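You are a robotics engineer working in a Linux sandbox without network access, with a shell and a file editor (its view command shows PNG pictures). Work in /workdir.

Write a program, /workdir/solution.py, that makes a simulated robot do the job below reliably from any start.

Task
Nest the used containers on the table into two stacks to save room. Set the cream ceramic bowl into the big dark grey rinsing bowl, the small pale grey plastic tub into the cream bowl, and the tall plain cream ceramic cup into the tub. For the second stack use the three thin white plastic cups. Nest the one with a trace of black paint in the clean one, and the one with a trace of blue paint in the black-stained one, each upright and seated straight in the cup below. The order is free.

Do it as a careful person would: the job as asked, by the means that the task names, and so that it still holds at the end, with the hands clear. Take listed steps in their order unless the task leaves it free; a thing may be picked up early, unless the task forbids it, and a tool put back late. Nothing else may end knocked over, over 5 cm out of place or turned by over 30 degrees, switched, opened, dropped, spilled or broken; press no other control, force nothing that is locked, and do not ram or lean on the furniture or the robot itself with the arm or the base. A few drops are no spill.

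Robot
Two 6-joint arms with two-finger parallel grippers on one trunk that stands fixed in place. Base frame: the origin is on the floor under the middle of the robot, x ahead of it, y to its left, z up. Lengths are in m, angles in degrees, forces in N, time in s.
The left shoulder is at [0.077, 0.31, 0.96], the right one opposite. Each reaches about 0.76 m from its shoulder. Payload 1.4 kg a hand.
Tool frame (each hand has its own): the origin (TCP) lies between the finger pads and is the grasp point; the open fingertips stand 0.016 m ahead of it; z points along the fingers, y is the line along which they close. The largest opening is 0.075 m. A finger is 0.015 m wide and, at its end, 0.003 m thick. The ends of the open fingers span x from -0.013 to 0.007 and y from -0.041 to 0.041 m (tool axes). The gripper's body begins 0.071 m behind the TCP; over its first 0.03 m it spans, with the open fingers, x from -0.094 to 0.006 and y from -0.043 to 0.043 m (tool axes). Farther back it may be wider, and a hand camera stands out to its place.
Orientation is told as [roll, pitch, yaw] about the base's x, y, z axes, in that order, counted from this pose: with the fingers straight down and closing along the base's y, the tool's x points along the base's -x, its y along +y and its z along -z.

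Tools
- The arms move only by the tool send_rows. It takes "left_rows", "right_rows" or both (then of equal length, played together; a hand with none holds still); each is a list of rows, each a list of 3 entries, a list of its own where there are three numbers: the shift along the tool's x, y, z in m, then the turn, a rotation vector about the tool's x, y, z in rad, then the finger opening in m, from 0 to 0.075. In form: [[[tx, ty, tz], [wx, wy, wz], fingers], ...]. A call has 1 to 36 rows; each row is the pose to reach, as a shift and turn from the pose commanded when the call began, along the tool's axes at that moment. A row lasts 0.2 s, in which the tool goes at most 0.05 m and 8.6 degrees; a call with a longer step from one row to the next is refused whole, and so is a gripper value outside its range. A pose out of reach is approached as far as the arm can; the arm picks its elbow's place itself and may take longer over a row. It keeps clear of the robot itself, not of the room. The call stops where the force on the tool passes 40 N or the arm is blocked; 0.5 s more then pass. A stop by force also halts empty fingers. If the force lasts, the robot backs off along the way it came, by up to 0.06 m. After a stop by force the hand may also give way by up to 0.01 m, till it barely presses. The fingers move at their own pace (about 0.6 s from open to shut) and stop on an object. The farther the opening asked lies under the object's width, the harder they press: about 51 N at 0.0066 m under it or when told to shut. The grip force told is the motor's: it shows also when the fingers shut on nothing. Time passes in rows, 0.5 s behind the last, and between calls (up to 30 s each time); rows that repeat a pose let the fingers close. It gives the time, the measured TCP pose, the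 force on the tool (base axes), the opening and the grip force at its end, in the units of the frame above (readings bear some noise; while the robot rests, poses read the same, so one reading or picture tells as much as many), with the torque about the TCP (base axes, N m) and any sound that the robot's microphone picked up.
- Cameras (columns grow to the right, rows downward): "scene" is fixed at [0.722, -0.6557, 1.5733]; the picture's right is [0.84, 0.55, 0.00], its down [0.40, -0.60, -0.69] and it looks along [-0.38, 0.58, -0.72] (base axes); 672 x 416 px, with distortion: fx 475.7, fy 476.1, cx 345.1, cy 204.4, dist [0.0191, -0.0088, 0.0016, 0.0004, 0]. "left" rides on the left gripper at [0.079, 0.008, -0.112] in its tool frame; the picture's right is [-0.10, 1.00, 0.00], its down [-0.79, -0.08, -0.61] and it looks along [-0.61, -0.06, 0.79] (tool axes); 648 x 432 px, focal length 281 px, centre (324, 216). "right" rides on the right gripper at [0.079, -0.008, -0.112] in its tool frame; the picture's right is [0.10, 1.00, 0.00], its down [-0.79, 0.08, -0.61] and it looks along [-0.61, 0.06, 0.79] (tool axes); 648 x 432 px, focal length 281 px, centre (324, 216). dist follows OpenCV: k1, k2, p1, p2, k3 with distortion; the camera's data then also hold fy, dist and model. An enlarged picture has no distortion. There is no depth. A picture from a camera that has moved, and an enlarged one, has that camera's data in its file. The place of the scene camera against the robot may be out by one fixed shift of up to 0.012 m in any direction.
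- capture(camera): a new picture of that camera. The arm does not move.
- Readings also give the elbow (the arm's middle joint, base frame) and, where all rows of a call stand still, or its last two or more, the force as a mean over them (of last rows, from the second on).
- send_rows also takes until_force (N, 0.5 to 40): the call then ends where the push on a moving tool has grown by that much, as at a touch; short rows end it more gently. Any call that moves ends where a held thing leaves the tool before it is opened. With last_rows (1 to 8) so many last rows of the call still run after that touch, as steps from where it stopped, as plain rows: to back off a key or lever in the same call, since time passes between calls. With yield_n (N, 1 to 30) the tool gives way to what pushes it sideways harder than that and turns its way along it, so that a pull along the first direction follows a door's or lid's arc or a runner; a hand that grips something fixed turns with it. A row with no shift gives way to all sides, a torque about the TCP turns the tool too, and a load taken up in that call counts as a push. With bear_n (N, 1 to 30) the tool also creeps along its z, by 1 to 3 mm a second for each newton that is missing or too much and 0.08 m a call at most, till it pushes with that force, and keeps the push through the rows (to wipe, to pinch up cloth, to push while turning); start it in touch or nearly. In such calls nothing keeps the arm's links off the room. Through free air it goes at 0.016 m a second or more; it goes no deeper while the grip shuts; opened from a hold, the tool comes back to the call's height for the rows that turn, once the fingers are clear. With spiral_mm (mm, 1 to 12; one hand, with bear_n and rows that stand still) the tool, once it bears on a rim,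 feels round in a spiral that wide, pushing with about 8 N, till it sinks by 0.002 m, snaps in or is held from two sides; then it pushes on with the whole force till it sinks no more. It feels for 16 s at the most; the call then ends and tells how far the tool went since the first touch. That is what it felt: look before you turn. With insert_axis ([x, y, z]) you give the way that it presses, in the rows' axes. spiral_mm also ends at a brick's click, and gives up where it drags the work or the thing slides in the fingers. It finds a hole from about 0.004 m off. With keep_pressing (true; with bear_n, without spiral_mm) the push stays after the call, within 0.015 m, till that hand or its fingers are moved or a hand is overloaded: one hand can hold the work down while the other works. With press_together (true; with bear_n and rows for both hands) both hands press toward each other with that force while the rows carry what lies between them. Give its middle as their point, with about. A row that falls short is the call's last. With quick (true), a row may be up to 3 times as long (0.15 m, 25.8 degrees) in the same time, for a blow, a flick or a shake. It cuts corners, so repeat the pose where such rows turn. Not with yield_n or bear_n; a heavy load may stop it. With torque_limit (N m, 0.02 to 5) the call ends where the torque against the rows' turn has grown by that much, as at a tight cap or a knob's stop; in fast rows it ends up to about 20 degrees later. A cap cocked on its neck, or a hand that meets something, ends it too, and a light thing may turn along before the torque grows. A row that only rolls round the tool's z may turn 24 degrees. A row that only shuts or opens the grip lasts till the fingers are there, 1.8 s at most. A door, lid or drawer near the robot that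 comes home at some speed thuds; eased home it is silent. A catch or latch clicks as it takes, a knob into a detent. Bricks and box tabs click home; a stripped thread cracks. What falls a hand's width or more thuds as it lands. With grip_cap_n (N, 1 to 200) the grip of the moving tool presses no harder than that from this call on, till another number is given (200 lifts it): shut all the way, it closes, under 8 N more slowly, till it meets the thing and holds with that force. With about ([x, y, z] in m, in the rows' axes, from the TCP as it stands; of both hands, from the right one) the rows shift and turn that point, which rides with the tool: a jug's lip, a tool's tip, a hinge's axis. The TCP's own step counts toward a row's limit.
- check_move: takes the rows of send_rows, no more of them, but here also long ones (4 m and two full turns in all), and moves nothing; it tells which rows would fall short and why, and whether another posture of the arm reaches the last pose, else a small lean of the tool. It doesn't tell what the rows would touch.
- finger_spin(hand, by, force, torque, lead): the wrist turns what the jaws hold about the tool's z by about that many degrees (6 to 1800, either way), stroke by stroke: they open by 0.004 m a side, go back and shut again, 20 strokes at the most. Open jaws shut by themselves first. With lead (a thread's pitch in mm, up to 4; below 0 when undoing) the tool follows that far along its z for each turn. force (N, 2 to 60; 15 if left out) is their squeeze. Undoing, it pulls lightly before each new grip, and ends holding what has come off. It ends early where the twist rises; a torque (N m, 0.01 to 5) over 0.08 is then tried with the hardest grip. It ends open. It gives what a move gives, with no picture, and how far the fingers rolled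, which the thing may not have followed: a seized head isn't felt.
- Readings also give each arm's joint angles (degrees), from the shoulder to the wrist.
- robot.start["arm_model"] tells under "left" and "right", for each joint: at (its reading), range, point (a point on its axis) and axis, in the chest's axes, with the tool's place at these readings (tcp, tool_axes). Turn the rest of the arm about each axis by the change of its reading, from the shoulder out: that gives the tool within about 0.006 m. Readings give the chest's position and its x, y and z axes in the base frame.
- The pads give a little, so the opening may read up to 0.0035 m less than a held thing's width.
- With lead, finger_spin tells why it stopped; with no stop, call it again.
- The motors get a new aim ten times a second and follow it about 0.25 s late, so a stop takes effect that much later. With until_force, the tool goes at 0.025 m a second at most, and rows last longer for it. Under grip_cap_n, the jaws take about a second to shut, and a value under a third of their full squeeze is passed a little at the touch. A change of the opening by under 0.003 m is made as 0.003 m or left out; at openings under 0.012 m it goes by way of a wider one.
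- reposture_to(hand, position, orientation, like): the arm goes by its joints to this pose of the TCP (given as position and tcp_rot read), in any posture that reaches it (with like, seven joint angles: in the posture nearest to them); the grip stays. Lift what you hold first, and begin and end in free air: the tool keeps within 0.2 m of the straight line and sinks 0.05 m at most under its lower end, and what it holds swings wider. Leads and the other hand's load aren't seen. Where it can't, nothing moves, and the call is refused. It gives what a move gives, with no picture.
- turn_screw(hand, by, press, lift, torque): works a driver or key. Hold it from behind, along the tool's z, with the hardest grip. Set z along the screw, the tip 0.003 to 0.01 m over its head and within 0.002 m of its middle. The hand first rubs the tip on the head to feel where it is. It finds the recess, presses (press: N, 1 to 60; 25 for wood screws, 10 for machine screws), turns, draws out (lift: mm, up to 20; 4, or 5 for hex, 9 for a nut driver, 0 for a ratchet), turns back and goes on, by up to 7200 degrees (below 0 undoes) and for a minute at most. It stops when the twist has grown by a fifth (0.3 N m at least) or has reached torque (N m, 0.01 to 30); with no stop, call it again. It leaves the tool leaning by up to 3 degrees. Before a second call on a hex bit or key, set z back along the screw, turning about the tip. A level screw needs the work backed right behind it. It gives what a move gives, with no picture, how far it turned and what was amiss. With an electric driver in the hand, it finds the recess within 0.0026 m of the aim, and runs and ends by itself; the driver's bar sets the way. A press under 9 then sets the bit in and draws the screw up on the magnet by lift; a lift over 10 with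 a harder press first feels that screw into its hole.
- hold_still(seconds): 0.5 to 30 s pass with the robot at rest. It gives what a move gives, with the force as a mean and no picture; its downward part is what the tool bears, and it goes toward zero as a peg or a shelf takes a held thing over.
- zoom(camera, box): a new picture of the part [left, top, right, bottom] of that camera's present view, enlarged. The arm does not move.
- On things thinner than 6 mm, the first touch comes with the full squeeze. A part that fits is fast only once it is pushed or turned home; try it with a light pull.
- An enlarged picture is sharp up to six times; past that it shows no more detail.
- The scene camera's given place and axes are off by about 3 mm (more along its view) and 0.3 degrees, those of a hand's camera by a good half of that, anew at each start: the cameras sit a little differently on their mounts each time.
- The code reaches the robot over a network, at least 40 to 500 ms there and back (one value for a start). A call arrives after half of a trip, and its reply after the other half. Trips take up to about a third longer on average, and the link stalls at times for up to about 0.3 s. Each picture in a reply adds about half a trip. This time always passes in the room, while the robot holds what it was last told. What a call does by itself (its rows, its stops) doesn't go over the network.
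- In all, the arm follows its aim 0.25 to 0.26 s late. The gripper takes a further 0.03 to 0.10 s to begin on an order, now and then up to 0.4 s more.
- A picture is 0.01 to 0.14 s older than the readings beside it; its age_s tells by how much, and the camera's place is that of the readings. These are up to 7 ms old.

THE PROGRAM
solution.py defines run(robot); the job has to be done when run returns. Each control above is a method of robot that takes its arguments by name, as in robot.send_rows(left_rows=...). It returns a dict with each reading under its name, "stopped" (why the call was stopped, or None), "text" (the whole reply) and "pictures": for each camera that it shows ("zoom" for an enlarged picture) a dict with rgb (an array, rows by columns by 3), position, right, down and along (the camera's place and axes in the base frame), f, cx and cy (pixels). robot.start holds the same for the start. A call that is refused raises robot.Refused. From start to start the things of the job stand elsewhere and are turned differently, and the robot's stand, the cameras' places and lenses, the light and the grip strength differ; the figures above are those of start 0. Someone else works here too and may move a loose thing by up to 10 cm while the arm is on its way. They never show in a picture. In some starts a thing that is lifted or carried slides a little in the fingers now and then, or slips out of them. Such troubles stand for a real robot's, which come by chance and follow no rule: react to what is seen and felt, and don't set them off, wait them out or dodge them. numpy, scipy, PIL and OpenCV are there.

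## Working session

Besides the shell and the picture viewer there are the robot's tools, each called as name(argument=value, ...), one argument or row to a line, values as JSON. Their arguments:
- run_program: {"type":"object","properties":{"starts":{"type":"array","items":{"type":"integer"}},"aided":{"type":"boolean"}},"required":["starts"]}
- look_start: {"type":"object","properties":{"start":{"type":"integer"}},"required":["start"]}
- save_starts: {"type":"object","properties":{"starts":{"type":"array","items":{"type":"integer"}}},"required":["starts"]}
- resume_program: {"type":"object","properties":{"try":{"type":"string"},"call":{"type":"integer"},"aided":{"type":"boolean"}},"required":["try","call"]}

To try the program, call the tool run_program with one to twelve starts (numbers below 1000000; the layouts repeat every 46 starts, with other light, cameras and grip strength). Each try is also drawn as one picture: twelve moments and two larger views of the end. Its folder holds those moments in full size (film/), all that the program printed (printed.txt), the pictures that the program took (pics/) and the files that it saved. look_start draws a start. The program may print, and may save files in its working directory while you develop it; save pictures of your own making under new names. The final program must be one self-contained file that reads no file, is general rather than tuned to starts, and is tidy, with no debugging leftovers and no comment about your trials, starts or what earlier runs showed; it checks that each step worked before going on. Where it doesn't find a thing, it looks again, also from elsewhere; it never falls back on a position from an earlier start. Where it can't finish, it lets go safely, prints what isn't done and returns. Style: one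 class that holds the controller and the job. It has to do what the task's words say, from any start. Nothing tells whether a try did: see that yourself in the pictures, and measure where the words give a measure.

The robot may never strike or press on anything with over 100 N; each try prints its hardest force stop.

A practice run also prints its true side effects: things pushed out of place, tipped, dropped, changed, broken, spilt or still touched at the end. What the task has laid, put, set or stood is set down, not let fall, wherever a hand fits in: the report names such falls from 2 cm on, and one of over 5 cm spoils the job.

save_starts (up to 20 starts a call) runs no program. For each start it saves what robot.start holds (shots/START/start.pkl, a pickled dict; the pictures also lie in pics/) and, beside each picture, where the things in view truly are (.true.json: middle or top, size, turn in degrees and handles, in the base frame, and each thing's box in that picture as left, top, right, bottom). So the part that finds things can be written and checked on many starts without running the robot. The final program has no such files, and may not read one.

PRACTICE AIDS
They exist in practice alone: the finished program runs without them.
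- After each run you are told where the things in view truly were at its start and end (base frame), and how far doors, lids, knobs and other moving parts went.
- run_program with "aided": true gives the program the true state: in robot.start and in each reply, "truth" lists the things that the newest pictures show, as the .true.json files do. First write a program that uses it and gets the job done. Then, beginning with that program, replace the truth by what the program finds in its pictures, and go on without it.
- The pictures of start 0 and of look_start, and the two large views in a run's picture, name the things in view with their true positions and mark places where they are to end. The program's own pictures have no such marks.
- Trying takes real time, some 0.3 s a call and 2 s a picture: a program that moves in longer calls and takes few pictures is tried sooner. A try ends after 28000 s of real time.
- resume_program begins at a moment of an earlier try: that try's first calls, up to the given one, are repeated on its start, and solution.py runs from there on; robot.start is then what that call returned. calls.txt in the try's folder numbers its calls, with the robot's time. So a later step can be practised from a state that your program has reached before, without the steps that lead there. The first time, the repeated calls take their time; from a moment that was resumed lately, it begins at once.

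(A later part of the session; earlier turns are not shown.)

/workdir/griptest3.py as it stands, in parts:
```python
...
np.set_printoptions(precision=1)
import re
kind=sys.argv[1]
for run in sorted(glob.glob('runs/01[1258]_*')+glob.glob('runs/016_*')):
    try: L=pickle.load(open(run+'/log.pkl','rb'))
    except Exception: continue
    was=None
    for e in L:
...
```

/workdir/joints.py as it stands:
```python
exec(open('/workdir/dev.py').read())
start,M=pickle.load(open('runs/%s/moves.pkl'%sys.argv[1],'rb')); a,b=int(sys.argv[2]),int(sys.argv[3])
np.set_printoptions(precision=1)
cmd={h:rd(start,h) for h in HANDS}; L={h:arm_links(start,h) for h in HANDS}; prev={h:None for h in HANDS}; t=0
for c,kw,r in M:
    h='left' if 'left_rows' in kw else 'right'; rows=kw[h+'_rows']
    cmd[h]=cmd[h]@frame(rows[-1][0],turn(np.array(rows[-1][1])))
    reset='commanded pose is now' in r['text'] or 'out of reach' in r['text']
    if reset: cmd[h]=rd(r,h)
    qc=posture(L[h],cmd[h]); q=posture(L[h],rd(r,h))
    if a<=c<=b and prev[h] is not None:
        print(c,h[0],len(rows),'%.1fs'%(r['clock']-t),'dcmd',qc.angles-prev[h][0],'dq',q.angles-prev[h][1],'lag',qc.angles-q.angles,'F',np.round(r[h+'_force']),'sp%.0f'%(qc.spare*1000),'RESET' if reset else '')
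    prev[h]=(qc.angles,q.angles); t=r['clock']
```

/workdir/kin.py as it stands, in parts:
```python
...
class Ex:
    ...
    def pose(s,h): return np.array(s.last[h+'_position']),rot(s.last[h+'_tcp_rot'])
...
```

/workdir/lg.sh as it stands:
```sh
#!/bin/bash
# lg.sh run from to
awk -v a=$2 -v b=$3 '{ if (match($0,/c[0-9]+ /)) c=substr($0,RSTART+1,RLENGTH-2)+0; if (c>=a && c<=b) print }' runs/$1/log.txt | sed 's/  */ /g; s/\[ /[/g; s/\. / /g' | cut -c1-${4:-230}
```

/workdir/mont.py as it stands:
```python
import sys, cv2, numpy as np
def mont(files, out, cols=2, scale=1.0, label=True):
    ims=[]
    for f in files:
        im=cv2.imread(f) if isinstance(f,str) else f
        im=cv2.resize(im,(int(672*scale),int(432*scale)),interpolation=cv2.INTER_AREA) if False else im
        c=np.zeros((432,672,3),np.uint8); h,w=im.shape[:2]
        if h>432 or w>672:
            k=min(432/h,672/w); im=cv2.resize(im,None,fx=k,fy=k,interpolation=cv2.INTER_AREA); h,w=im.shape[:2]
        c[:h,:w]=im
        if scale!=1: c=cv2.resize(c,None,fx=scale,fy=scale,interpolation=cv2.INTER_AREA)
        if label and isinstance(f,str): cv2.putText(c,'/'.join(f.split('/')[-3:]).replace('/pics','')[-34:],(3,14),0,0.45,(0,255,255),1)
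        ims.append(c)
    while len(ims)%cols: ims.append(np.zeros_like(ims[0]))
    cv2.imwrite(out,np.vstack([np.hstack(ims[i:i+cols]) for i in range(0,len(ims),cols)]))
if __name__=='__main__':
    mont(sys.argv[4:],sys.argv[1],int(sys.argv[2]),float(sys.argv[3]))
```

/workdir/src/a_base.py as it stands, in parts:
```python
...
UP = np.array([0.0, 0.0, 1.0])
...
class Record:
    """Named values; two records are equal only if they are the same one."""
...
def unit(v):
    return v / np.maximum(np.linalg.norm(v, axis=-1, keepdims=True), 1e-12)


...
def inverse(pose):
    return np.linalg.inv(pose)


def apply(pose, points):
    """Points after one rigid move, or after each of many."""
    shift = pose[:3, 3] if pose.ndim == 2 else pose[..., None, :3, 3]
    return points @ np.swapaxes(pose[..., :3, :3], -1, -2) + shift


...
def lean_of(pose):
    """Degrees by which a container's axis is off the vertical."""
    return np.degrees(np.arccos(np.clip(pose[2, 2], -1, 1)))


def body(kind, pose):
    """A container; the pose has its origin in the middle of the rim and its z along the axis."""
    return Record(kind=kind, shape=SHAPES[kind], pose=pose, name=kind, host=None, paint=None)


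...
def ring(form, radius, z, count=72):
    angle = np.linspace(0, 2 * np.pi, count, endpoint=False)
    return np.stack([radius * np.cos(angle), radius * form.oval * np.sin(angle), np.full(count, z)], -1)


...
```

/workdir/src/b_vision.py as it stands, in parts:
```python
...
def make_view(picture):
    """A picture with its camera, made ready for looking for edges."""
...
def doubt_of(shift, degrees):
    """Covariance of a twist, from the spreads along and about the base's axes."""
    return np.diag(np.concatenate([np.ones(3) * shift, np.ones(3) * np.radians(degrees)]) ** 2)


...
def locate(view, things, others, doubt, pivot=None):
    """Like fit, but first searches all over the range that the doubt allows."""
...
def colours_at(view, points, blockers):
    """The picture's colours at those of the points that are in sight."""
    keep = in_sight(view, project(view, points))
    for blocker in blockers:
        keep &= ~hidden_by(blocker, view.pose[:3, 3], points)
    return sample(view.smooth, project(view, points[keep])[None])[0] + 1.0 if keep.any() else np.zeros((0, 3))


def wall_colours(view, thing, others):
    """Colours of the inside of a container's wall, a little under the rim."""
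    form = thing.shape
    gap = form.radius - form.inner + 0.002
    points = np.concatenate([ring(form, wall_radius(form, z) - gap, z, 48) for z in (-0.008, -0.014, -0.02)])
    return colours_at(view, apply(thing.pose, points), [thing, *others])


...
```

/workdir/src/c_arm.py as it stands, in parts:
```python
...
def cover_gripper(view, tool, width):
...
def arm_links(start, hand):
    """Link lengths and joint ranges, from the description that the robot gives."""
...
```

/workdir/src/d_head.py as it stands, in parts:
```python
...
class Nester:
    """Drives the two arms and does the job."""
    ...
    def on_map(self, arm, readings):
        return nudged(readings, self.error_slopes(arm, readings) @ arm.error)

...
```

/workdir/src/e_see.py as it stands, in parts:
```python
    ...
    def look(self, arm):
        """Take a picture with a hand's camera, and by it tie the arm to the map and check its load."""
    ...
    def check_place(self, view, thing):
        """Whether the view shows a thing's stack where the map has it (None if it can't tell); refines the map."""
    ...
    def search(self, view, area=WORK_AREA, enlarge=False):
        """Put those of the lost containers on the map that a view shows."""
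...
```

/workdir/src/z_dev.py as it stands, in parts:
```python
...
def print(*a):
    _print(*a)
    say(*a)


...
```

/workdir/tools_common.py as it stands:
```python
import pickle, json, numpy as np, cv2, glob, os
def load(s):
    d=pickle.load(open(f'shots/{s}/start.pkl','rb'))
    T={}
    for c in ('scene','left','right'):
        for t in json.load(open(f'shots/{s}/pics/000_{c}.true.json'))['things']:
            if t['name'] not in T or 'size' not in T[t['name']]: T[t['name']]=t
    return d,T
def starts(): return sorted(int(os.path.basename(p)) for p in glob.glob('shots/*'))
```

```bash
cd /workdir && ./lg.sh 019_start53 0 30; grep -n "PLAN" runs/019_start53/log.txt; echo; ./lg.sh 019_start16 0 30; ./lg.sh 019_start16 215 245; ls runs/019_start53/pics | head -30
```

```text
SURVEY dz7.0 [('basin', None, [412.0, -66.0]), ('bowl', None, [397.0, 248.0]), ('cup', None, [367.0, -395.0]), ('mug', None, [793.0, -226.0]), ('tub', None, [581.0, 107.0]), ('cup', 'clean', [546.0, -261.0]), ('cup', None, [500.0,
c13 t24 r tie:1052 sup0.67/896 d[1.2 9 1.4] [-0.1 0.3 -4.4] w75.1 g0 F[-4 -0 -2.] 
c16 t27 r look_at:1038 sup0.66/371 d[3.5 1.7 -0.1] [0.1 -0.1 0.3] w75.1 g0 F[-1 1 0.] 
 place cup True 0.69/158 [-0.1 -0.1 -0.3]
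 place cup True 0.72/176 [3.3 -0.9 -2.1]
c18 t29 r look_at:1038 sup0.68/424 d[0.2 0.8 -0.7] [-0.2 -0.3 -0 ] w75.1 g0 F[-5 2 -2.] 
 place cup True 0.71/139 [-0.1 -0.1 0.5]
 place cup True 0.63/82 [1.8 -1.5 0 ]
c22 t37 r look_at:1038 sup0.66/501 d[1.2 -4.2 0 ] [-0.2 0.9 0.1] w75.1 g0 F[7 0 2.] 
 place cup True 0.75/162 [-0.4 0.6 0.3]
PLAN bowl True ('left', 20, 1, (1.0, 0), 1.37)
c28 t57 l tie:1052 sup0.55/922 d[-1.5 0.2 3.1] [-0.3 -2.1 2 ] w75.1 g0 F[-4 4 -3.] 
PLAN bowl True ('left', 20, 1, (1.0, 0), 1.17)
11:PLAN bowl True ('left', 20, 1, (1.0, 0), 1.37)
13:PLAN bowl True ('left', 20, 1, (1.0, 0), 1.17)
41:PLAN tub True ('left', 20, 1, (1.0, 0), 0.24)
52:PLAN tub True ('left', 20, -1, (1.0, 0), 0.21)
79:PLAN mug True ('right', 70, 1, (1.0, 0), 5.39)
111:PLAN black cup True ('right', 20, -1, (1.0, 0), 0.01)

SURVEY dz1.3 [('basin', None, [484.0, 48.0]), ('cup', 'blue', [552.0, -269.0]), ('cup', 'black', [425.0, -301.0]), ('bowl', None, [469.0, 358.0]), ('tub', None, [576.0, 215.0]), ('cup', 'clean', [521.0, -164.0])]
c24 t29 r tie:1052 sup0.65/753 d[-0.1 9.3 1.9] [0.3 -0.1 -1.9] w75.0 g0 F[-5 -2 -3.] 
c27 t33 r look_at:1038 sup0.61/442 d[1.4 0.5 -0.4] [-0.1 0.5 0.1] w75.0 g0 F[5 -0 2.] 
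 regain c27 ['mug'] [643 -153 837.] lean 1
PLAN bowl True ('left', 20, -1, (1.0, 0), 1.42)
c217 t279 r place:1310 sup0.58/415 d[-1 -0.7 -0.8] [0.2 -0.7 -0 ] w4.2 g58 F[7 0 1.] | grip0.70/115 [0.2 -0 -0.1] [0 -0.1 0.2] lean0.7 z0.8655 blue@[522 -178.] z0.866 t1 y-28
 place black cup True 0.63/197 [0.7 0.4 -0.2]
c220 t283 r place:1313 sup0.56/398 d[-0.1 0.6 0.6] [0 -0 0.] w4.2 g57 F[2 0 0.] | grip0.72/115 [0.1 -0.1 -0.2] [-0 0.2 0.2] lean0.1 z0.8495 blue@[525 -175.] z0.850 t1 y-27
 place black cup True 0.62/195 [0.1 0.1 -0.3]
 c221 bias [0 0 0.] F [2 0 0.]
 c222 down [1.9 1.9 3.5] F [1 0 1.]
 c223 down [-0.5 0.8 -1.9] F [3 0 2.]
 c224 down [-0.4 -0.5 0.5] F [-2 -0 -0.]
 c225 down [0.5 0.3 0.3] F [0 -0 2.]
 c226 down [1.9 5 3.1] F [-4 -1 1.]
 c227 down [2.3 2.7 2.6] F [-3 -0 2.]
 c228 down [2.2 2.1 2.6] F [-3 1 2.]
 c229 down [1.9 1.5 2.5] F [1 1 3.]
 c230 down [2.9 0.9 5.3] F [4 1 7.]
 c231 down [3.1 2 4.5] F [-2 0 5.]
 c232 down [3.1 2.2 4.5] F [3 2 8.]
 c233 down [3.2 1.8 4 ] F [-3 -0 6.]
 c234 down [3.8 2.3 7.3] F [-1 2 10.]
 !! call 235 stopped in row 2 (right hand): the force on the tool passed its limit at 40 N (the readings are from after the stop); the commanded pose is now the measured one []
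Setback: the right hand was stopped in row 2 (right hand): the force on the tool passed its limit at 40 N (the readings are from after the stop); the commanded pose is now the measured one.
 at c235 t299
c241 t306 r place:1310 sup0.53/422 d[-1.2 -3.9 2 ] [0.1 0.2 0.4] w4.2 g57 F[-2 -1 -0.] | grip0.70/115 [-0.2 0.1 -0.5] [-0.2 -0.4 0.2] lean0.8 z0.8721 blue@[524 -175.] z0.870 t1 y-27 black@[524 -172.] z0.782 t0 y134 clean@[524 -172
 place black cup True 0.65/196 [-0.3 0.2 1.2]
c244 t309 r place:1313 sup0.55/391 d[0.1 -2.4 0.6] [0.1 -0.2 0.1] w4.2 g57 F[-6 -1 -1.] | grip0.70/114 [0.1 -0.2 0.1] [-0.4 0.3 -0.2] lean0.8 z0.8486 blue@[525 -173.] z0.846 t1 y-28
 place black cup True 0.62/193 [-0.3 -0.1 0.4]
 c245 bias [0 0 0.] F [-6 -1 -1.]
000_left.json
000_left.png
000_right.json
000_right.png
000_scene.json
000_scene.png
005_scene.json
005_scene.png
006_zoom.json
006_zoom.png
008_zoom.json
008_zoom.png
009_zoom.json
009_zoom.png
010_zoom.json
010_zoom.png
011_zoom.json
011_zoom.png
012_zoom.json
012_zoom.png
013_zoom.json
013_zoom.png
016_right.json
016_right.png
019_right.json
019_right.png
022_right.json
022_right.png
027_right.json
027_right.png
```

```bash
cd /workdir && python3 joints.py 019_start16 220 236; cd runs/019_start53; python3 ../../mont.py /workdir/pics/m.png 2 1 pics/016_right.png pics/019_right.png pics/022_right.png pics/027_right.png v016.jpg v022.jpg; grep SURVEY log.txt
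```

```text
222 r 3 2.4s dcmd [-0.1 -0.1  2.  -2.2  0.3  0. ] dq [ 0.  -0.   1.2 -1.8  0.1 -0.1] lag [ 0.2  0.5  0.6 -0.5  0.2 -0.1] F [1. 0. 1.] sp62 
223 r 2 1.0s dcmd [-0.1 -0.   0.8 -0.4  0.2  0.1] dq [ 0.1 -0.   1.1 -0.7  0.4  0.1] lag [-0.1  0.4  0.2 -0.2 -0.  -0.1] F [3. 0. 2.] sp63 
224 r 2 1.0s dcmd [-0.2  0.1  0.4 -0.5 -0.2  0. ] dq [-0.2  0.2  0.1 -0.2 -0.1 -0.1] lag [-0.1  0.4  0.4 -0.5 -0.1  0. ] F [-2. -0. -0.] sp64 
225 r 2 1.0s dcmd [-0.   0.1  0.9 -1.2 -0.1  0.1] dq [-0.   0.   1.  -1.3 -0.2 -0. ] lag [-0.1  0.4  0.4 -0.4 -0.   0.1] F [ 0. -0.  2.] sp66 
226 r 2 1.0s dcmd [ 0.   0.2  0.6 -0.7  0.1  0.1] dq [ 0.2 -0.   0.5 -1.1 -0.7  0.4] lag [-0.2  0.6  0.5 -0.   0.8 -0.1] F [-4. -1.  1.] sp68 
227 r 2 1.0s dcmd [-0.2  0.2  0.1  0.3  0.8 -0.2] dq [-0.2 -0.   0.1 -0.1  0.1 -0. ] lag [-0.2  0.8  0.5  0.4  1.4 -0.3] F [-3. -0.  2.] sp68 
228 r 2 1.1s dcmd [ 0.1  0.2  0.   0.4  0.7 -0.2] dq [-0.   0.1 -0.2  0.2  0.1 -0. ] lag [-0.1  1.   0.7  0.6  2.  -0.5] F [-3.  1.  2.] sp68 
229 r 2 1.0s dcmd [ 0.1  0.1  0.2  0.2  0.6 -0.2] dq [ 0.  -0.1  0.2 -0.1  0.2 -0.1] lag [-0.1  1.2  0.7  0.9  2.5 -0.6] F [1. 1. 3.] sp68 
230 r 2 1.0s dcmd [ 0.   0.4  0.7 -0.5  0.4 -0.1] dq [ 0.   0.   0.2 -0.4  0.2 -0.1] lag [-0.   1.5  1.2  0.8  2.7 -0.6] F [4. 1. 7.] sp70 
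231 r 2 1.0s dcmd [ 0.   0.3  0.5 -0.1  0.3 -0. ] dq [ 0.1 -0.1  0.5 -0.5 -0.   0.2] lag [-0.1  2.   1.2  1.3  3.  -0.8] F [-2.  0.  5.] sp71 
232 r 2 1.1s dcmd [-0.1  0.5  0.   0.4  0.3 -0.2] dq [ 0.   0.  -0.   0.  -0.  -0.1] lag [-0.1  2.5  1.3  1.7  3.3 -0.9] F [3. 2. 8.] sp71 
233 r 2 1.0s dcmd [-0.1  0.4  0.1  0.4  0.3 -0.1] dq [-0.   0.   0.1 -0.1  0.   0. ] lag [-0.2  2.9  1.3  2.2  3.6 -1. ] F [-3. -0.  6.] sp71 
234 r 3 1.2s dcmd [-0.1  0.6  0.7 -0.3  0.3 -0.2] dq [ 0.   0.2 -0.1 -0.1 -0.1  0. ] lag [-0.2  3.3  2.2  1.9  4.1 -1.2] F [-1.  2. 10.] sp73 
235 r 2 1.5s dcmd [ 0.3 -2.1 -1.  -3.1 -3.1  1. ] dq [ 0.1  1.1  1.1 -1.2  0.9 -0.2] lag [0. 0. 0. 0. 0. 0.] F [ 1.  0. -0.] sp71 RESET
236 r 8 2.2s dcmd [-0.  -1.5 -8.4 10.  -0.  -0. ] dq [ 0.1 -0.4 -7.7 10.   0.3  0. ] lag [-0.1 -1.1 -0.7  0.  -0.3 -0. ] F [ 7.  1. -1.] sp53 
SURVEY dz7.0 [('basin', None, [412.0, -66.0]), ('bowl', None, [397.0, 248.0]), ('cup', None, [367.0, -395.0]), ('mug', None, [793.0, -226.0]), ('tub', None, [581.0, 107.0]), ('cup', 'clean', [546.0, -261.0]), ('cup', None, [500.0, -432.0])]
```

View /workdir/pics/m.png

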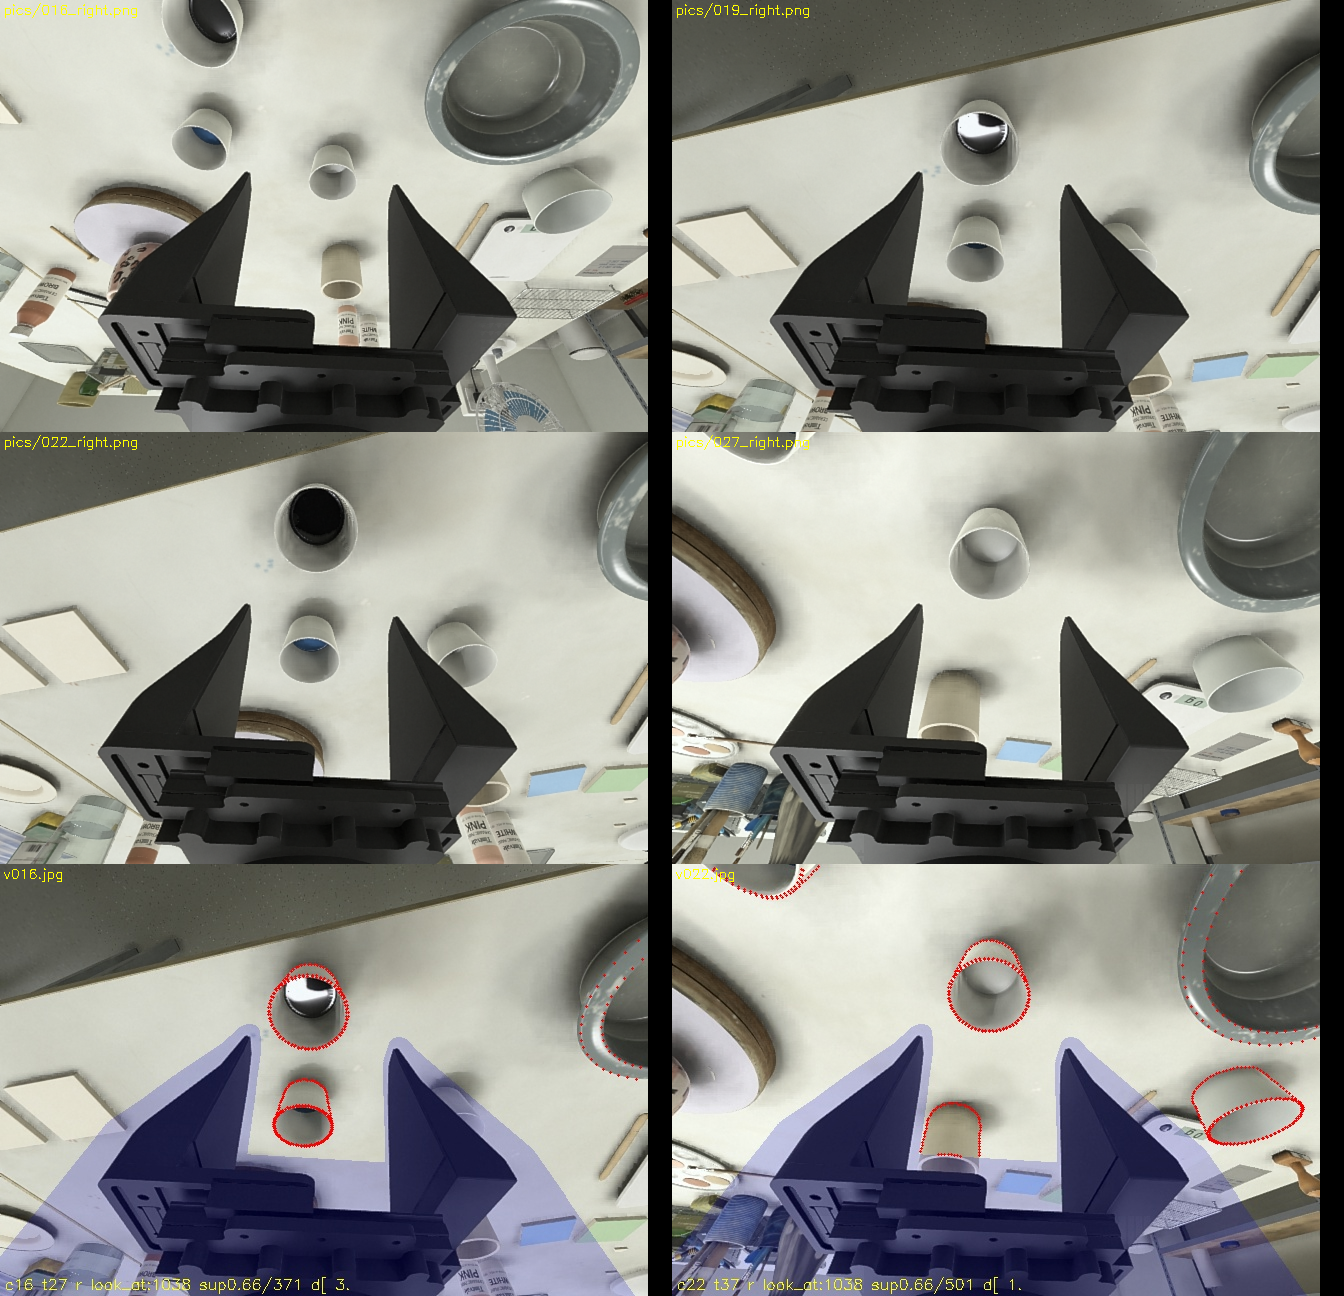

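```bash
cd /workdir && cat > painttest.py <<'EOF'
exec(open('/workdir/dev.py').read())
np.set_printoptions(precision=2)
rows=[]
for run in sorted(glob.glob('runs/01[1-9]_*')):
    try: L=pickle.load(open(run+'/log.pkl','rb')); start=pickle.load(open(run+'/moves.pkl','rb'))[0]
    except Exception: continue
    k=0
    for e in L:
        s=e['state']
        if not s['tied'] or s['load'] or e['hand']!='right' or k>=7: continue
        view=make_view(e['picture']); reading=view.pose@inverse(s['mount'])
        n=Nester.__new__(Nester); arm=Record(links=arm_links(start,e['hand']),error=s['error'],seen_at=s['seen_at'])
        tool=n.on_map(arm,reading); view.pose=tool@s['mount']
        cover_gripper(view,tool,e['last'][e['hand']+'_width'])
        things=[body(t[0],t[2]) for t in s['things']]
        used=False
        for t,raw in zip(things,s['things']):
            if t.kind!='cup' or raw[3] or any(x[3]==raw[1] for x in s['things']): continue
            form=t.shape
            floor=np.concatenate([ring(form,r,0.004-form.height,int(2000*r)) for r in np.arange(0.004,0.023,0.003)])
            if len(colours_at(view,apply(t.pose,floor),things))<5: continue
            r=locate(view,[t],things,doubt_of([0.004,0.004,0.0015],[0.3,0.3,3]))
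            if r.count<25 or r.support<0.4: continue
            t.pose=r.move@t.pose
            name=min((c for c in e['truth'] if 'cup' in c),key=lambda c:np.linalg.norm(e['truth'][c][1]['centre'][:2]-t.pose[:2,3]))
            seen,wall=colours_at(view,apply(t.pose,floor),things),wall_colours(view,t,[o for o in things if o is not t])
            if len(wall)<8: continue
            rows.append((run[5:],e['call'],name,len(floor),seen,np.median(wall,0))); used=True
        k+=used
pickle.dump(rows,open('paint.pkl','wb')); print(len(rows))
EOF
timeout 570 python3 painttest.py
```

```text
137
```

```bash
cd /workdir && cat > paint2.py <<'EOF'
import pickle,numpy as np
rows=pickle.load(open('paint.pkl','rb'))
for name in ('clean cup','black cup','blue cup'):
    out=[]
    for run,c,nm,n,seen,wall in rows:
        if nm!=name: continue
        r,g,b=(seen/wall).T
        blue=(b>1.4*r)&(b>0.25); black=~blue&(g<0.35); plain=(g>0.6)&(b<1.15*r)
        out.append((len(seen)/n,plain.sum()/n,black.sum()/n,blue.sum()/n,np.median(g),np.median(b/r),np.median(b),run,c))
    print(name,len(out))
    for o in sorted(out)[::2]: print('  vis %.2f plain %.2f black %.2f blue %.2f | g %.2f b/r %.2f b %.2f %s %d'%o)
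    print(' max',np.max([o[:4] for o in out],0))
EOF
python3 paint2.py
```

```text
clean cup 21
  vis 0.02 plain 0.02 black 0.00 blue 0.00 | g 0.66 b/r 1.02 b 0.67 012_start10 23
  vis 0.04 plain 0.03 black 0.00 blue 0.00 | g 0.71 b/r 0.99 b 0.70 019_start13 16
  vis 0.06 plain 0.06 black 0.00 blue 0.00 | g 0.99 b/r 1.00 b 0.99 016_start14 31
  vis 0.10 plain 0.08 black 0.00 blue 0.00 | g 0.92 b/r 1.02 b 0.94 015_start10 142
  vis 0.23 plain 0.23 black 0.00 blue 0.00 | g 1.18 b/r 1.01 b 1.20 016_start17 18
  vis 0.29 plain 0.24 black 0.00 blue 0.00 | g 1.05 b/r 1.03 b 1.08 018_start12 148
  vis 0.36 plain 0.34 black 0.00 blue 0.00 | g 1.28 b/r 1.01 b 1.30 018_start15 17
  vis 0.46 plain 0.41 black 0.00 blue 0.00 | g 1.01 b/r 0.98 b 0.99 015_start10 17
  vis 0.55 plain 0.55 black 0.00 blue 0.00 | g 1.20 b/r 1.01 b 1.21 019_start19 22
  vis 0.67 plain 0.66 black 0.00 blue 0.00 | g 1.16 b/r 1.03 b 1.19 019_start53 22
  vis 0.83 plain 0.80 black 0.00 blue 0.00 | g 1.18 b/r 1.03 b 1.21 018_start12 18
 max [0.82967033 0.7967033  0.         0.        ]
black cup 53
  vis 0.08 plain 0.00 black 0.08 blue 0.00 | g 0.19 b/r 0.95 b 0.18 016_start17 169
  vis 0.11 plain 0.00 black 0.11 blue 0.00 | g 0.25 b/r 0.92 b 0.24 019_start13 148
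  vis 0.13 plain 0.00 black 0.10 blue 0.00 | g 0.31 b/r 0.94 b 0.28 012_start6 32
  vis 0.13 plain 0.00 black 0.13 blue 0.00 | g 0.26 b/r 0.97 b 0.25 018_start15 143
  vis 0.13 plain 0.00 black 0.13 blue 0.00 | g 0.23 b/r 0.98 b 0.21 015_start10 145
  vis 0.14 plain 0.03 black 0.10 blue 0.00 | g 0.26 b/r 1.01 b 0.26 019_start14 167
  vis 0.16 plain 0.00 black 0.16 blue 0.00 | g 0.24 b/r 0.92 b 0.23 019_start19 155
  vis 0.17 plain 0.01 black 0.15 blue 0.00 | g 0.21 b/r 0.91 b 0.18 019_start16 167
  vis 0.23 plain 0.00 black 0.18 blue 0.00 | g 0.30 b/r 0.98 b 0.30 018_start12 151
  vis 0.24 plain 0.03 black 0.18 blue 0.00 | g 0.24 b/r 1.00 b 0.24 016_start14 28
  vis 0.38 plain 0.01 black 0.35 blue 0.00 | g 0.27 b/r 1.01 b 0.27 012_start10 23
  vis 0.41 plain 0.00 black 0.39 blue 0.00 | g 0.28 b/r 1.00 b 0.28 016_start4 147
  vis 0.42 plain 0.03 black 0.37 blue 0.00 | g 0.21 b/r 0.95 b 0.20 019_start16 165
  vis 0.43 plain 0.00 black 0.42 blue 0.00 | g 0.29 b/r 0.97 b 0.28 012_start6 29
  vis 0.45 plain 0.02 black 0.41 blue 0.00 | g 0.28 b/r 1.00 b 0.27 015_start10 142
  vis 0.46 plain 0.00 black 0.43 blue 0.00 | g 0.29 b/r 0.99 b 0.29 018_start12 148
  vis 0.46 plain 0.00 black 0.46 blue 0.00 | g 0.27 b/r 0.99 b 0.27 018_start13 181
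  vis 0.47 plain 0.02 black 0.45 blue 0.00 | g 0.26 b/r 0.96 b 0.26 019_start19 153
  vis 0.63 plain 0.04 black 0.55 blue 0.00 | g 0.26 b/r 0.99 b 0.26 019_start16 27
  vis 0.82 plain 0.01 black 0.75 blue 0.00 | g 0.30 b/r 1.02 b 0.30 015_start3 20
  vis 0.82 plain 0.11 black 0.62 blue 0.00 | g 0.29 b/r 1.04 b 0.30 015_start10 17
  vis 0.82 plain 0.46 black 0.13 blue 0.00 | g 0.95 b/r 1.05 b 1.01 019_start19 18
  vis 0.84 plain 0.03 black 0.71 blue 0.00 | g 0.30 b/r 1.04 b 0.31 016_start18 16
  vis 0.84 plain 0.01 black 0.79 blue 0.00 | g 0.28 b/r 0.99 b 0.28 018_start13 16
  vis 0.85 plain 0.50 black 0.19 blue 0.00 | g 0.96 b/r 1.09 b 1.03 019_start53 16
  vis 0.87 plain 0.24 black 0.43 blue 0.00 | g 0.35 b/r 1.02 b 0.36 016_start17 20
  vis 1.00 plain 0.00 black 1.00 blue 0.00 | g 0.13 b/r 0.98 b 0.13 019_start19 25
 max [1.  0.5 1.  0. ]
blue cup 63
  vis 0.04 plain 0.00 black 0.00 blue 0.04 | g 0.37 b/r 1.74 b 0.50 019_start19 18
  vis 0.05 plain 0.00 black 0.00 blue 0.05 | g 0.38 b/r 1.98 b 0.54 018_start13 16
  vis 0.07 plain 0.00 black 0.00 blue 0.07 | g 0.46 b/r 1.87 b 0.65 018_start11 168
  vis 0.08 plain 0.00 black 0.00 blue 0.06 | g 0.30 b/r 1.68 b 0.40 019_start53 16
  vis 0.09 plain 0.00 black 0.00 blue 0.09 | g 0.45 b/r 2.01 b 0.65 019_start19 199
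  vis 0.10 plain 0.00 black 0.00 blue 0.10 | g 0.48 b/r 2.01 b 0.67 019_start13 183
  vis 0.13 plain 0.00 black 0.00 blue 0.13 | g 0.43 b/r 2.16 b 0.62 016_start18 181
  vis 0.13 plain 0.00 black 0.00 blue 0.13 | g 0.50 b/r 2.07 b 0.72 016_start4 188
  vis 0.14 plain 0.00 black 0.00 blue 0.14 | g 0.43 b/r 2.10 b 0.61 015_start10 180
  vis 0.17 plain 0.00 black 0.00 blue 0.17 | g 0.64 b/r 2.12 b 0.93 015_start3 173
  vis 0.18 plain 0.00 black 0.00 blue 0.18 | g 0.53 b/r 2.09 b 0.75 012_start10 61
  vis 0.20 plain 0.00 black 0.00 blue 0.20 | g 0.56 b/r 2.18 b 0.78 015_start9 18
  vis 0.22 plain 0.00 black 0.00 blue 0.22 | g 0.69 b/r 2.17 b 1.03 018_start12 186
  vis 0.23 plain 0.00 black 0.00 blue 0.23 | g 0.63 b/r 2.21 b 0.94 015_start5 173
  vis 0.25 plain 0.00 black 0.00 blue 0.25 | g 0.67 b/r 2.17 b 0.98 019_start19 22
  vis 0.25 plain 0.00 black 0.00 blue 0.25 | g 0.61 b/r 2.13 b 0.89 019_start14 198
  vis 0.25 plain 0.00 black 0.00 blue 0.25 | g 0.71 b/r 2.19 b 1.05 019_start13 177
  vis 0.27 plain 0.00 black 0.00 blue 0.25 | g 0.63 b/r 2.11 b 0.90 015_start3 20
  vis 0.38 plain 0.00 black 0.00 blue 0.38 | g 0.70 b/r 2.17 b 1.02 019_start13 180
  vis 0.40 plain 0.00 black 0.00 blue 0.40 | g 0.67 b/r 2.27 b 1.00 019_start16 203
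  vis 0.42 plain 0.00 black 0.00 blue 0.42 | g 0.66 b/r 2.13 b 0.96 016_start17 195
  vis 0.42 plain 0.00 black 0.00 blue 0.42 | g 0.62 b/r 2.22 b 0.92 016_start18 173
  vis 0.43 plain 0.00 black 0.00 blue 0.43 | g 0.65 b/r 2.17 b 0.96 015_start10 177
  vis 0.44 plain 0.00 black 0.00 blue 0.44 | g 0.69 b/r 2.23 b 1.00 019_start19 197
  vis 0.45 plain 0.00 black 0.00 blue 0.45 | g 0.64 b/r 2.13 b 0.92 012_start10 57
  vis 0.46 plain 0.00 black 0.00 blue 0.46 | g 0.72 b/r 2.15 b 1.06 018_start13 172
  vis 0.48 plain 0.00 black 0.00 blue 0.48 | g 0.66 b/r 2.15 b 0.97 018_start12 184
  vis 0.49 plain 0.00 black 0.00 blue 0.49 | g 0.70 b/r 2.17 b 1.01 015_start3 17
  vis 0.54 plain 0.00 black 0.00 blue 0.54 | g 0.70 b/r 2.21 b 1.03 016_start14 31
  vis 0.55 plain 0.00 black 0.00 blue 0.55 | g 0.71 b/r 2.18 b 1.04 018_start12 22
  vis 0.69 plain 0.00 black 0.00 blue 0.69 | g 0.69 b/r 2.18 b 1.01 018_start11 23
  vis 0.83 plain 0.01 black 0.00 blue 0.78 | g 0.66 b/r 1.94 b 0.92 012_start10 20
 max [0.82967033 0.01098901 0.00549451 0.79120879]
```

```bash
cd /workdir && cat > aimstat.py <<'EOF'
exec(open('/workdir/dev.py').read())
np.set_printoptions(precision=1)
E=[]
for run in sorted(glob.glob('runs/01[5-9]_*')+glob.glob('runs/02*')):
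    try: L=pickle.load(open(run+'/log.pkl','rb')); start=pickle.load(open(run+'/moves.pkl','rb'))[0]
    except Exception: continue
    for e,nx in zip(L,L[1:]):
        s=e['state']
        if not s['load'] or 'cup' not in s['load']: continue
        host={'black cup':'clean cup','blue cup':'black cup'}[s['load']]
        P={t[1]:t[2] for t in s['things']}
        if host not in P or host not in e['truth'] or e['truth'][s['load']][0]!=e['call']: continue
        rise=P[s['load']][2,3]-P[host][2,3]-0.0547
        if not(0.004<rise<0.02) or np.linalg.norm(P[s['load']][:2,3]-P[host][:2,3])>0.02: continue
        # redo the look
        n=Nester.__new__(Nester); things=[body(t[0],t[2].copy()) for t in s['things']]; N={}
        for t,raw in zip(things,s['things']): t.name=raw[1]; N[t.name]=t
        for t,raw in zip(things,s['things']): t.host=N.get(raw[3])
        arm=Record(hand=e['hand'],links=arm_links(start,e['hand']),error=s['error'],doubt=s['doubt'].copy(),seen_at=s['seen_at'],mount=s['mount'],tied=True,load=N[s['load']],grip=s['grip'])
        n.things=things; n.arms=[arm]; n.last=e['last']; n.robot=Record(capture=lambda camera:{'pictures':{camera:e['picture']}})
        view=n.look(arm); n.check_place(view,N[host])
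        g,h=N[s['load']],N[host]
        est=apply(g.pose,-UP*0.0274)-apply(h.pose,-UP*0.0274)
        true=np.array(e['truth'][s['load']][1]['centre'])-e['truth'][host][1]['centre']
        tool=n.tool(arm); fwd=unit(-tool[:3,0]*[1,1,0]); side=np.sign(arm.grip[1,3])*unit(tool[:3,1]*[1,1,0])
        d=(est-true)*1000
        E.append([d@fwd,d@side,d[2]])
        print(run[5:],e['call'],s['load'],'side',np.sign(arm.grip[1,3]),'err fwd/out/z',np.array(E[-1]),'lean %.1f/%d'%(lean_of(g.pose),e['truth'][s['load']][1]['tilt']),'host lean %.1f'%lean_of(h.pose),'age',e['call']-e['truth'][host][0])
E=np.array(E); print(E.mean(0),E.std(0))
EOF
timeout 570 python3 aimstat.py
```

```text
015_start10 158 black cup side 1.0 err fwd/out/z [-0.2  0.3  0.5] lean 1.0/2 host lean 0.2 age 0
015_start10 194 blue cup side 1.0 err fwd/out/z [-0.1  0.6  0.5] lean 1.3/2 host lean 0.3 age 0
015_start3 158 black cup side 1.0 err fwd/out/z [ 0.6  0.2 -0.7] lean 0.5/1 host lean 0.1 age 0
015_start3 190 blue cup side 1.0 err fwd/out/z [ 1.4  0.3 -0.6] lean 0.6/1 host lean 1.1 age 0
015_start5 147 black cup side -1.0 err fwd/out/z [ 0.9 -0.6 -0.9] lean 0.5/1 host lean 0.1 age 0
015_start5 187 blue cup side -1.0 err fwd/out/z [ 0.4  0.1 -1.1] lean 0.1/0 host lean 0.6 age 0
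015_start9 165 black cup side -1.0 err fwd/out/z [ 1.9 -0.3 -0.5] lean 0.7/1 host lean 0.3 age 0
015_start9 198 blue cup side -1.0 err fwd/out/z [ 1.   0.3 -1.3] lean 0.6/0 host lean 1.1 age 0
016_start14 242 black cup side 1.0 err fwd/out/z [-0.1  0.1 -0.5] lean 0.7/1 host lean 0.1 age 0
016_start14 277 blue cup side -1.0 err fwd/out/z [ 2.8  0.4 -1.2] lean 0.9/1 host lean 1.1 age 0
016_start17 183 black cup side 1.0 err fwd/out/z [ 0.1 -0.2  0.9] lean 0.3/1 host lean 0.2 age 0
016_start17 215 blue cup side 1.0 err fwd/out/z [ 0.9  0.5 -0. ] lean 0.7/1 host lean 1.5 age 0
016_start18 159 black cup side 1.0 err fwd/out/z [ 0.2 -0.2 -0. ] lean 0.2/0 host lean 0.1 age 0
016_start18 195 blue cup side 1.0 err fwd/out/z [ 1.  -0.6  0.9] lean 0.6/2 host lean 1.1 age 0
016_start4 164 black cup side 1.0 err fwd/out/z [0.3 0.4 0.2] lean 0.5/0 host lean 0.1 age 0
016_start4 203 blue cup side 1.0 err fwd/out/z [ 0.7 -1.2  0.2] lean 0.4/1 host lean 1.1 age 0
018_start11 155 black cup side -1.0 err fwd/out/z [ 1.4  0.6 -1.4] lean 0.5/1 host lean 0.2 age 0
018_start11 192 blue cup side 1.0 err fwd/out/z [ 1.  -0.4 -0.2] lean 0.7/1 host lean 1.4 age 0
018_start12 165 black cup side -1.0 err fwd/out/z [ 0.1  0.2 -1.2] lean 0.6/0 host lean 0.1 age 0
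018_start12 200 blue cup side -1.0 err fwd/out/z [-0.4 -0.2  0.7] lean 0.1/1 host lean 0.7 age 0
018_start13 158 black cup side 1.0 err fwd/out/z [ 1.4 -0.5  0.2] lean 0.4/1 host lean 0.4 age 0
018_start13 191 black cup side -1.0 err fwd/out/z [-17.3  -5.5  33.9] lean 0.8/2 host lean 0.4 age 0
018_start13 207 black cup side -1.0 err fwd/out/z [ 1.1  1.4 -1.1] lean 0.1/0 host lean 0.4 age 0
018_start13 242 blue cup side 1.0 err fwd/out/z [ 1.1 -0.8  0.4] lean 0.7/1 host lean 1.4 age 0
018_start13 276 blue cup side -1.0 err fwd/out/z [ 1.   1.  -0.2] lean 0.5/1 host lean 1.7 age 0
018_start13 283 blue cup side -1.0 err fwd/out/z [ 1.1  1.3 -1.1] lean 0.1/1 host lean 2.0 age 0
018_start15 157 black cup side 1.0 err fwd/out/z [ 1.3 -0.1 -0. ] lean 0.4/0 host lean 0.3 age 0
018_start15 192 blue cup side -1.0 err fwd/out/z [ 0.6 -0.9  0.8] lean 0.2/1 host lean 1.2 age 0
019_start13 161 black cup side 1.0 err fwd/out/z [ 0.5  0.4 -0.1] lean 0.3/1 host lean 0.2 age 0
019_start13 197 blue cup side 1.0 err fwd/out/z [-0.4 -0.9  0.3] lean 0.3/1 host lean 1.0 age 0
019_start14 184 black cup side 1.0 err fwd/out/z [ 0.8  0.3 -0.8] lean 0.5/0 host lean 0.1 age 0
019_start14 220 blue cup side -1.0 err fwd/out/z [ 1.8  1.6 -1.7] lean 0.1/1 host lean 1.3 age 0
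019_start16 181 black cup side -1.0 err fwd/out/z [ 1.2  0.8 -0.7] lean 0.4/1 host lean 0.3 age 0
019_start16 220 blue cup side 1.0 err fwd/out/z [ 0.1 -0.   0.7] lean 0.1/1 host lean 1.3 age 0
019_start16 244 blue cup side 1.0 err fwd/out/z [-0.2 -1.2  1.2] lean 0.8/1 host lean 1.9 age 0
019_start19 169 black cup side -1.0 err fwd/out/z [ 1.5  0.  -0.8] lean 0.7/1 host lean 0.3 age 0
019_start19 214 blue cup side 1.0 err fwd/out/z [ 0.2 -0.1  0.7] lean 0.5/2 host lean 0.6 age 0
019_start53 181 black cup side 1.0 err fwd/out/z [170.2 140.3  66.2] lean 0.3/0 host lean 0.3 age 0
[4.7 3.6 2.4] [27.4 22.5 11.8]
```

```bash
cd /workdir && python3 - <<'EOF'
s=open('aimstat.py').read()
s=s.replace("        E.append([d@fwd,d@side,d[2]])\n","""        import re
        m=re.search(r'c%d bias \\[([^\\]]*)\\]'%(e['call']+1),open(run+'/log.txt').read())
        if not m or np.abs(d).max()>10: continue
        b=np.array(m.group(1).split(),float)/0.7
        E.append([d@fwd,d@side,d[2],-b@fwd,-b@side])
""").replace("print(E.mean(0),E.std(0))","print(E.mean(0),E.std(0)); k=E[:,3:].any(1); print(k.sum(),len(k),E[k].mean(0),E[k].std(0),(E[k,:2]-E[k,3:]).std(0),(E[k,:2]-0.4*E[k,3:]).std(0))").replace("precision=1","precision=2")
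open('aimstat2.py','w').write(s)
EOF
timeout 570 python3 aimstat2.py | cut -c1-110 | tail -38
```

```text
016_start14 242 black cup side 1.0 err fwd/out/z [-0.1   0.09 -0.52  0.34 -0.93] lean 0.7/1 host lean 0.1 age 
016_start14 277 blue cup side -1.0 err fwd/out/z [ 2.83  0.45 -1.18  1.78  0.4 ] lean 0.9/1 host lean 1.1 age 
016_start17 183 black cup side 1.0 err fwd/out/z [ 0.14 -0.23  0.94 -0.26 -0.3 ] lean 0.3/1 host lean 0.2 age 
016_start17 215 blue cup side 1.0 err fwd/out/z [ 0.87  0.51 -0.02  0.61 -0.39] lean 0.7/1 host lean 1.5 age 0
016_start18 159 black cup side 1.0 err fwd/out/z [ 0.17 -0.22 -0.01  0.59  0.22] lean 0.2/0 host lean 0.1 age 
016_start18 195 blue cup side 1.0 err fwd/out/z [ 1.02 -0.65  0.9  -0.6  -0.81] lean 0.6/2 host lean 1.1 age 0
016_start4 164 black cup side 1.0 err fwd/out/z [0.34 0.45 0.18 0.74 0.51] lean 0.5/0 host lean 0.1 age 0
016_start4 203 blue cup side 1.0 err fwd/out/z [ 0.65 -1.2   0.16 -0.23 -1.12] lean 0.4/1 host lean 1.1 age 0
018_start11 155 black cup side -1.0 err fwd/out/z [ 1.37  0.61 -1.37  0.    0.  ] lean 0.5/1 host lean 0.2 age
018_start11 192 blue cup side 1.0 err fwd/out/z [ 1.02 -0.38 -0.23  0.11 -0.58] lean 0.7/1 host lean 1.4 age 0
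018_start12 165 black cup side -1.0 err fwd/out/z [ 0.12  0.17 -1.17  1.56 -1.07] lean 0.6/0 host lean 0.1 age
018_start12 200 blue cup side -1.0 err fwd/out/z [-0.38 -0.18  0.66  0.76 -1.4 ] lean 0.1/1 host lean 0.7 age 
018_start13 158 black cup side 1.0 err fwd/out/z [ 1.35 -0.51  0.19  0.9   0.07] lean 0.4/1 host lean 0.4 age 
018_start13 207 black cup side -1.0 err fwd/out/z [ 1.14  1.38 -1.09  2.69 -0.12] lean 0.1/0 host lean 0.4 age
018_start13 242 blue cup side 1.0 err fwd/out/z [ 1.07 -0.79  0.44 -0.46 -0.92] lean 0.7/1 host lean 1.4 age 0
018_start13 283 blue cup side -1.0 err fwd/out/z [ 1.07  1.32 -1.12  1.59  0.07] lean 0.1/1 host lean 2.0 age 
018_start15 157 black cup side 1.0 err fwd/out/z [ 1.28 -0.09 -0.03  0.88  0.18] lean 0.4/0 host lean 0.3 age 
018_start15 192 blue cup side -1.0 err fwd/out/z [ 0.6  -0.93  0.79 -0.63  0.36] lean 0.2/1 host lean 1.2 age 
019_start13 161 black cup side 1.0 err fwd/out/z [ 0.5   0.36 -0.13  0.47  0.76] lean 0.3/1 host lean 0.2 age 
019_start13 197 blue cup side 1.0 err fwd/out/z [-0.41 -0.93  0.3  -0.26 -0.52] lean 0.3/1 host lean 1.0 age 0
019_start14 184 black cup side 1.0 err fwd/out/z [ 0.76  0.32 -0.8   1.09 -0.6 ] lean 0.5/0 host lean 0.1 age 
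019_start14 220 blue cup side -1.0 err fwd/out/z [ 1.83  1.56 -1.67  1.34  1.01] lean 0.1/1 host lean 1.3 age 
019_start16 181 black cup side -1.0 err fwd/out/z [ 1.24  0.81 -0.67  0.97  0.92] lean 0.4/1 host lean 0.3 age
019_start16 220 blue cup side 1.0 err fwd/out/z [ 0.08 -0.    0.66  0.    0.  ] lean 0.1/1 host lean 1.3 age 0
019_start16 244 blue cup side 1.0 err fwd/out/z [-0.19 -1.17  1.17  0.    0.  ] lean 0.8/1 host lean 1.9 age 0
019_start19 169 black cup side -1.0 err fwd/out/z [ 1.49  0.04 -0.81  1.67 -0.48] lean 0.7/1 host lean 0.3 age
019_start19 214 blue cup side 1.0 err fwd/out/z [ 0.22 -0.13  0.71  0.76 -0.88] lean 0.5/2 host lean 0.6 age 0
[ 0.74  0.02 -0.14  0.61 -0.21] [0.72 0.72 0.79 0.81 0.63]
24 27 [ 0.78  0.05 -0.17  0.68 -0.23] [0.72 0.72 0.74 0.83 0.67] [0.84 0.69] [0.65 0.63]
```

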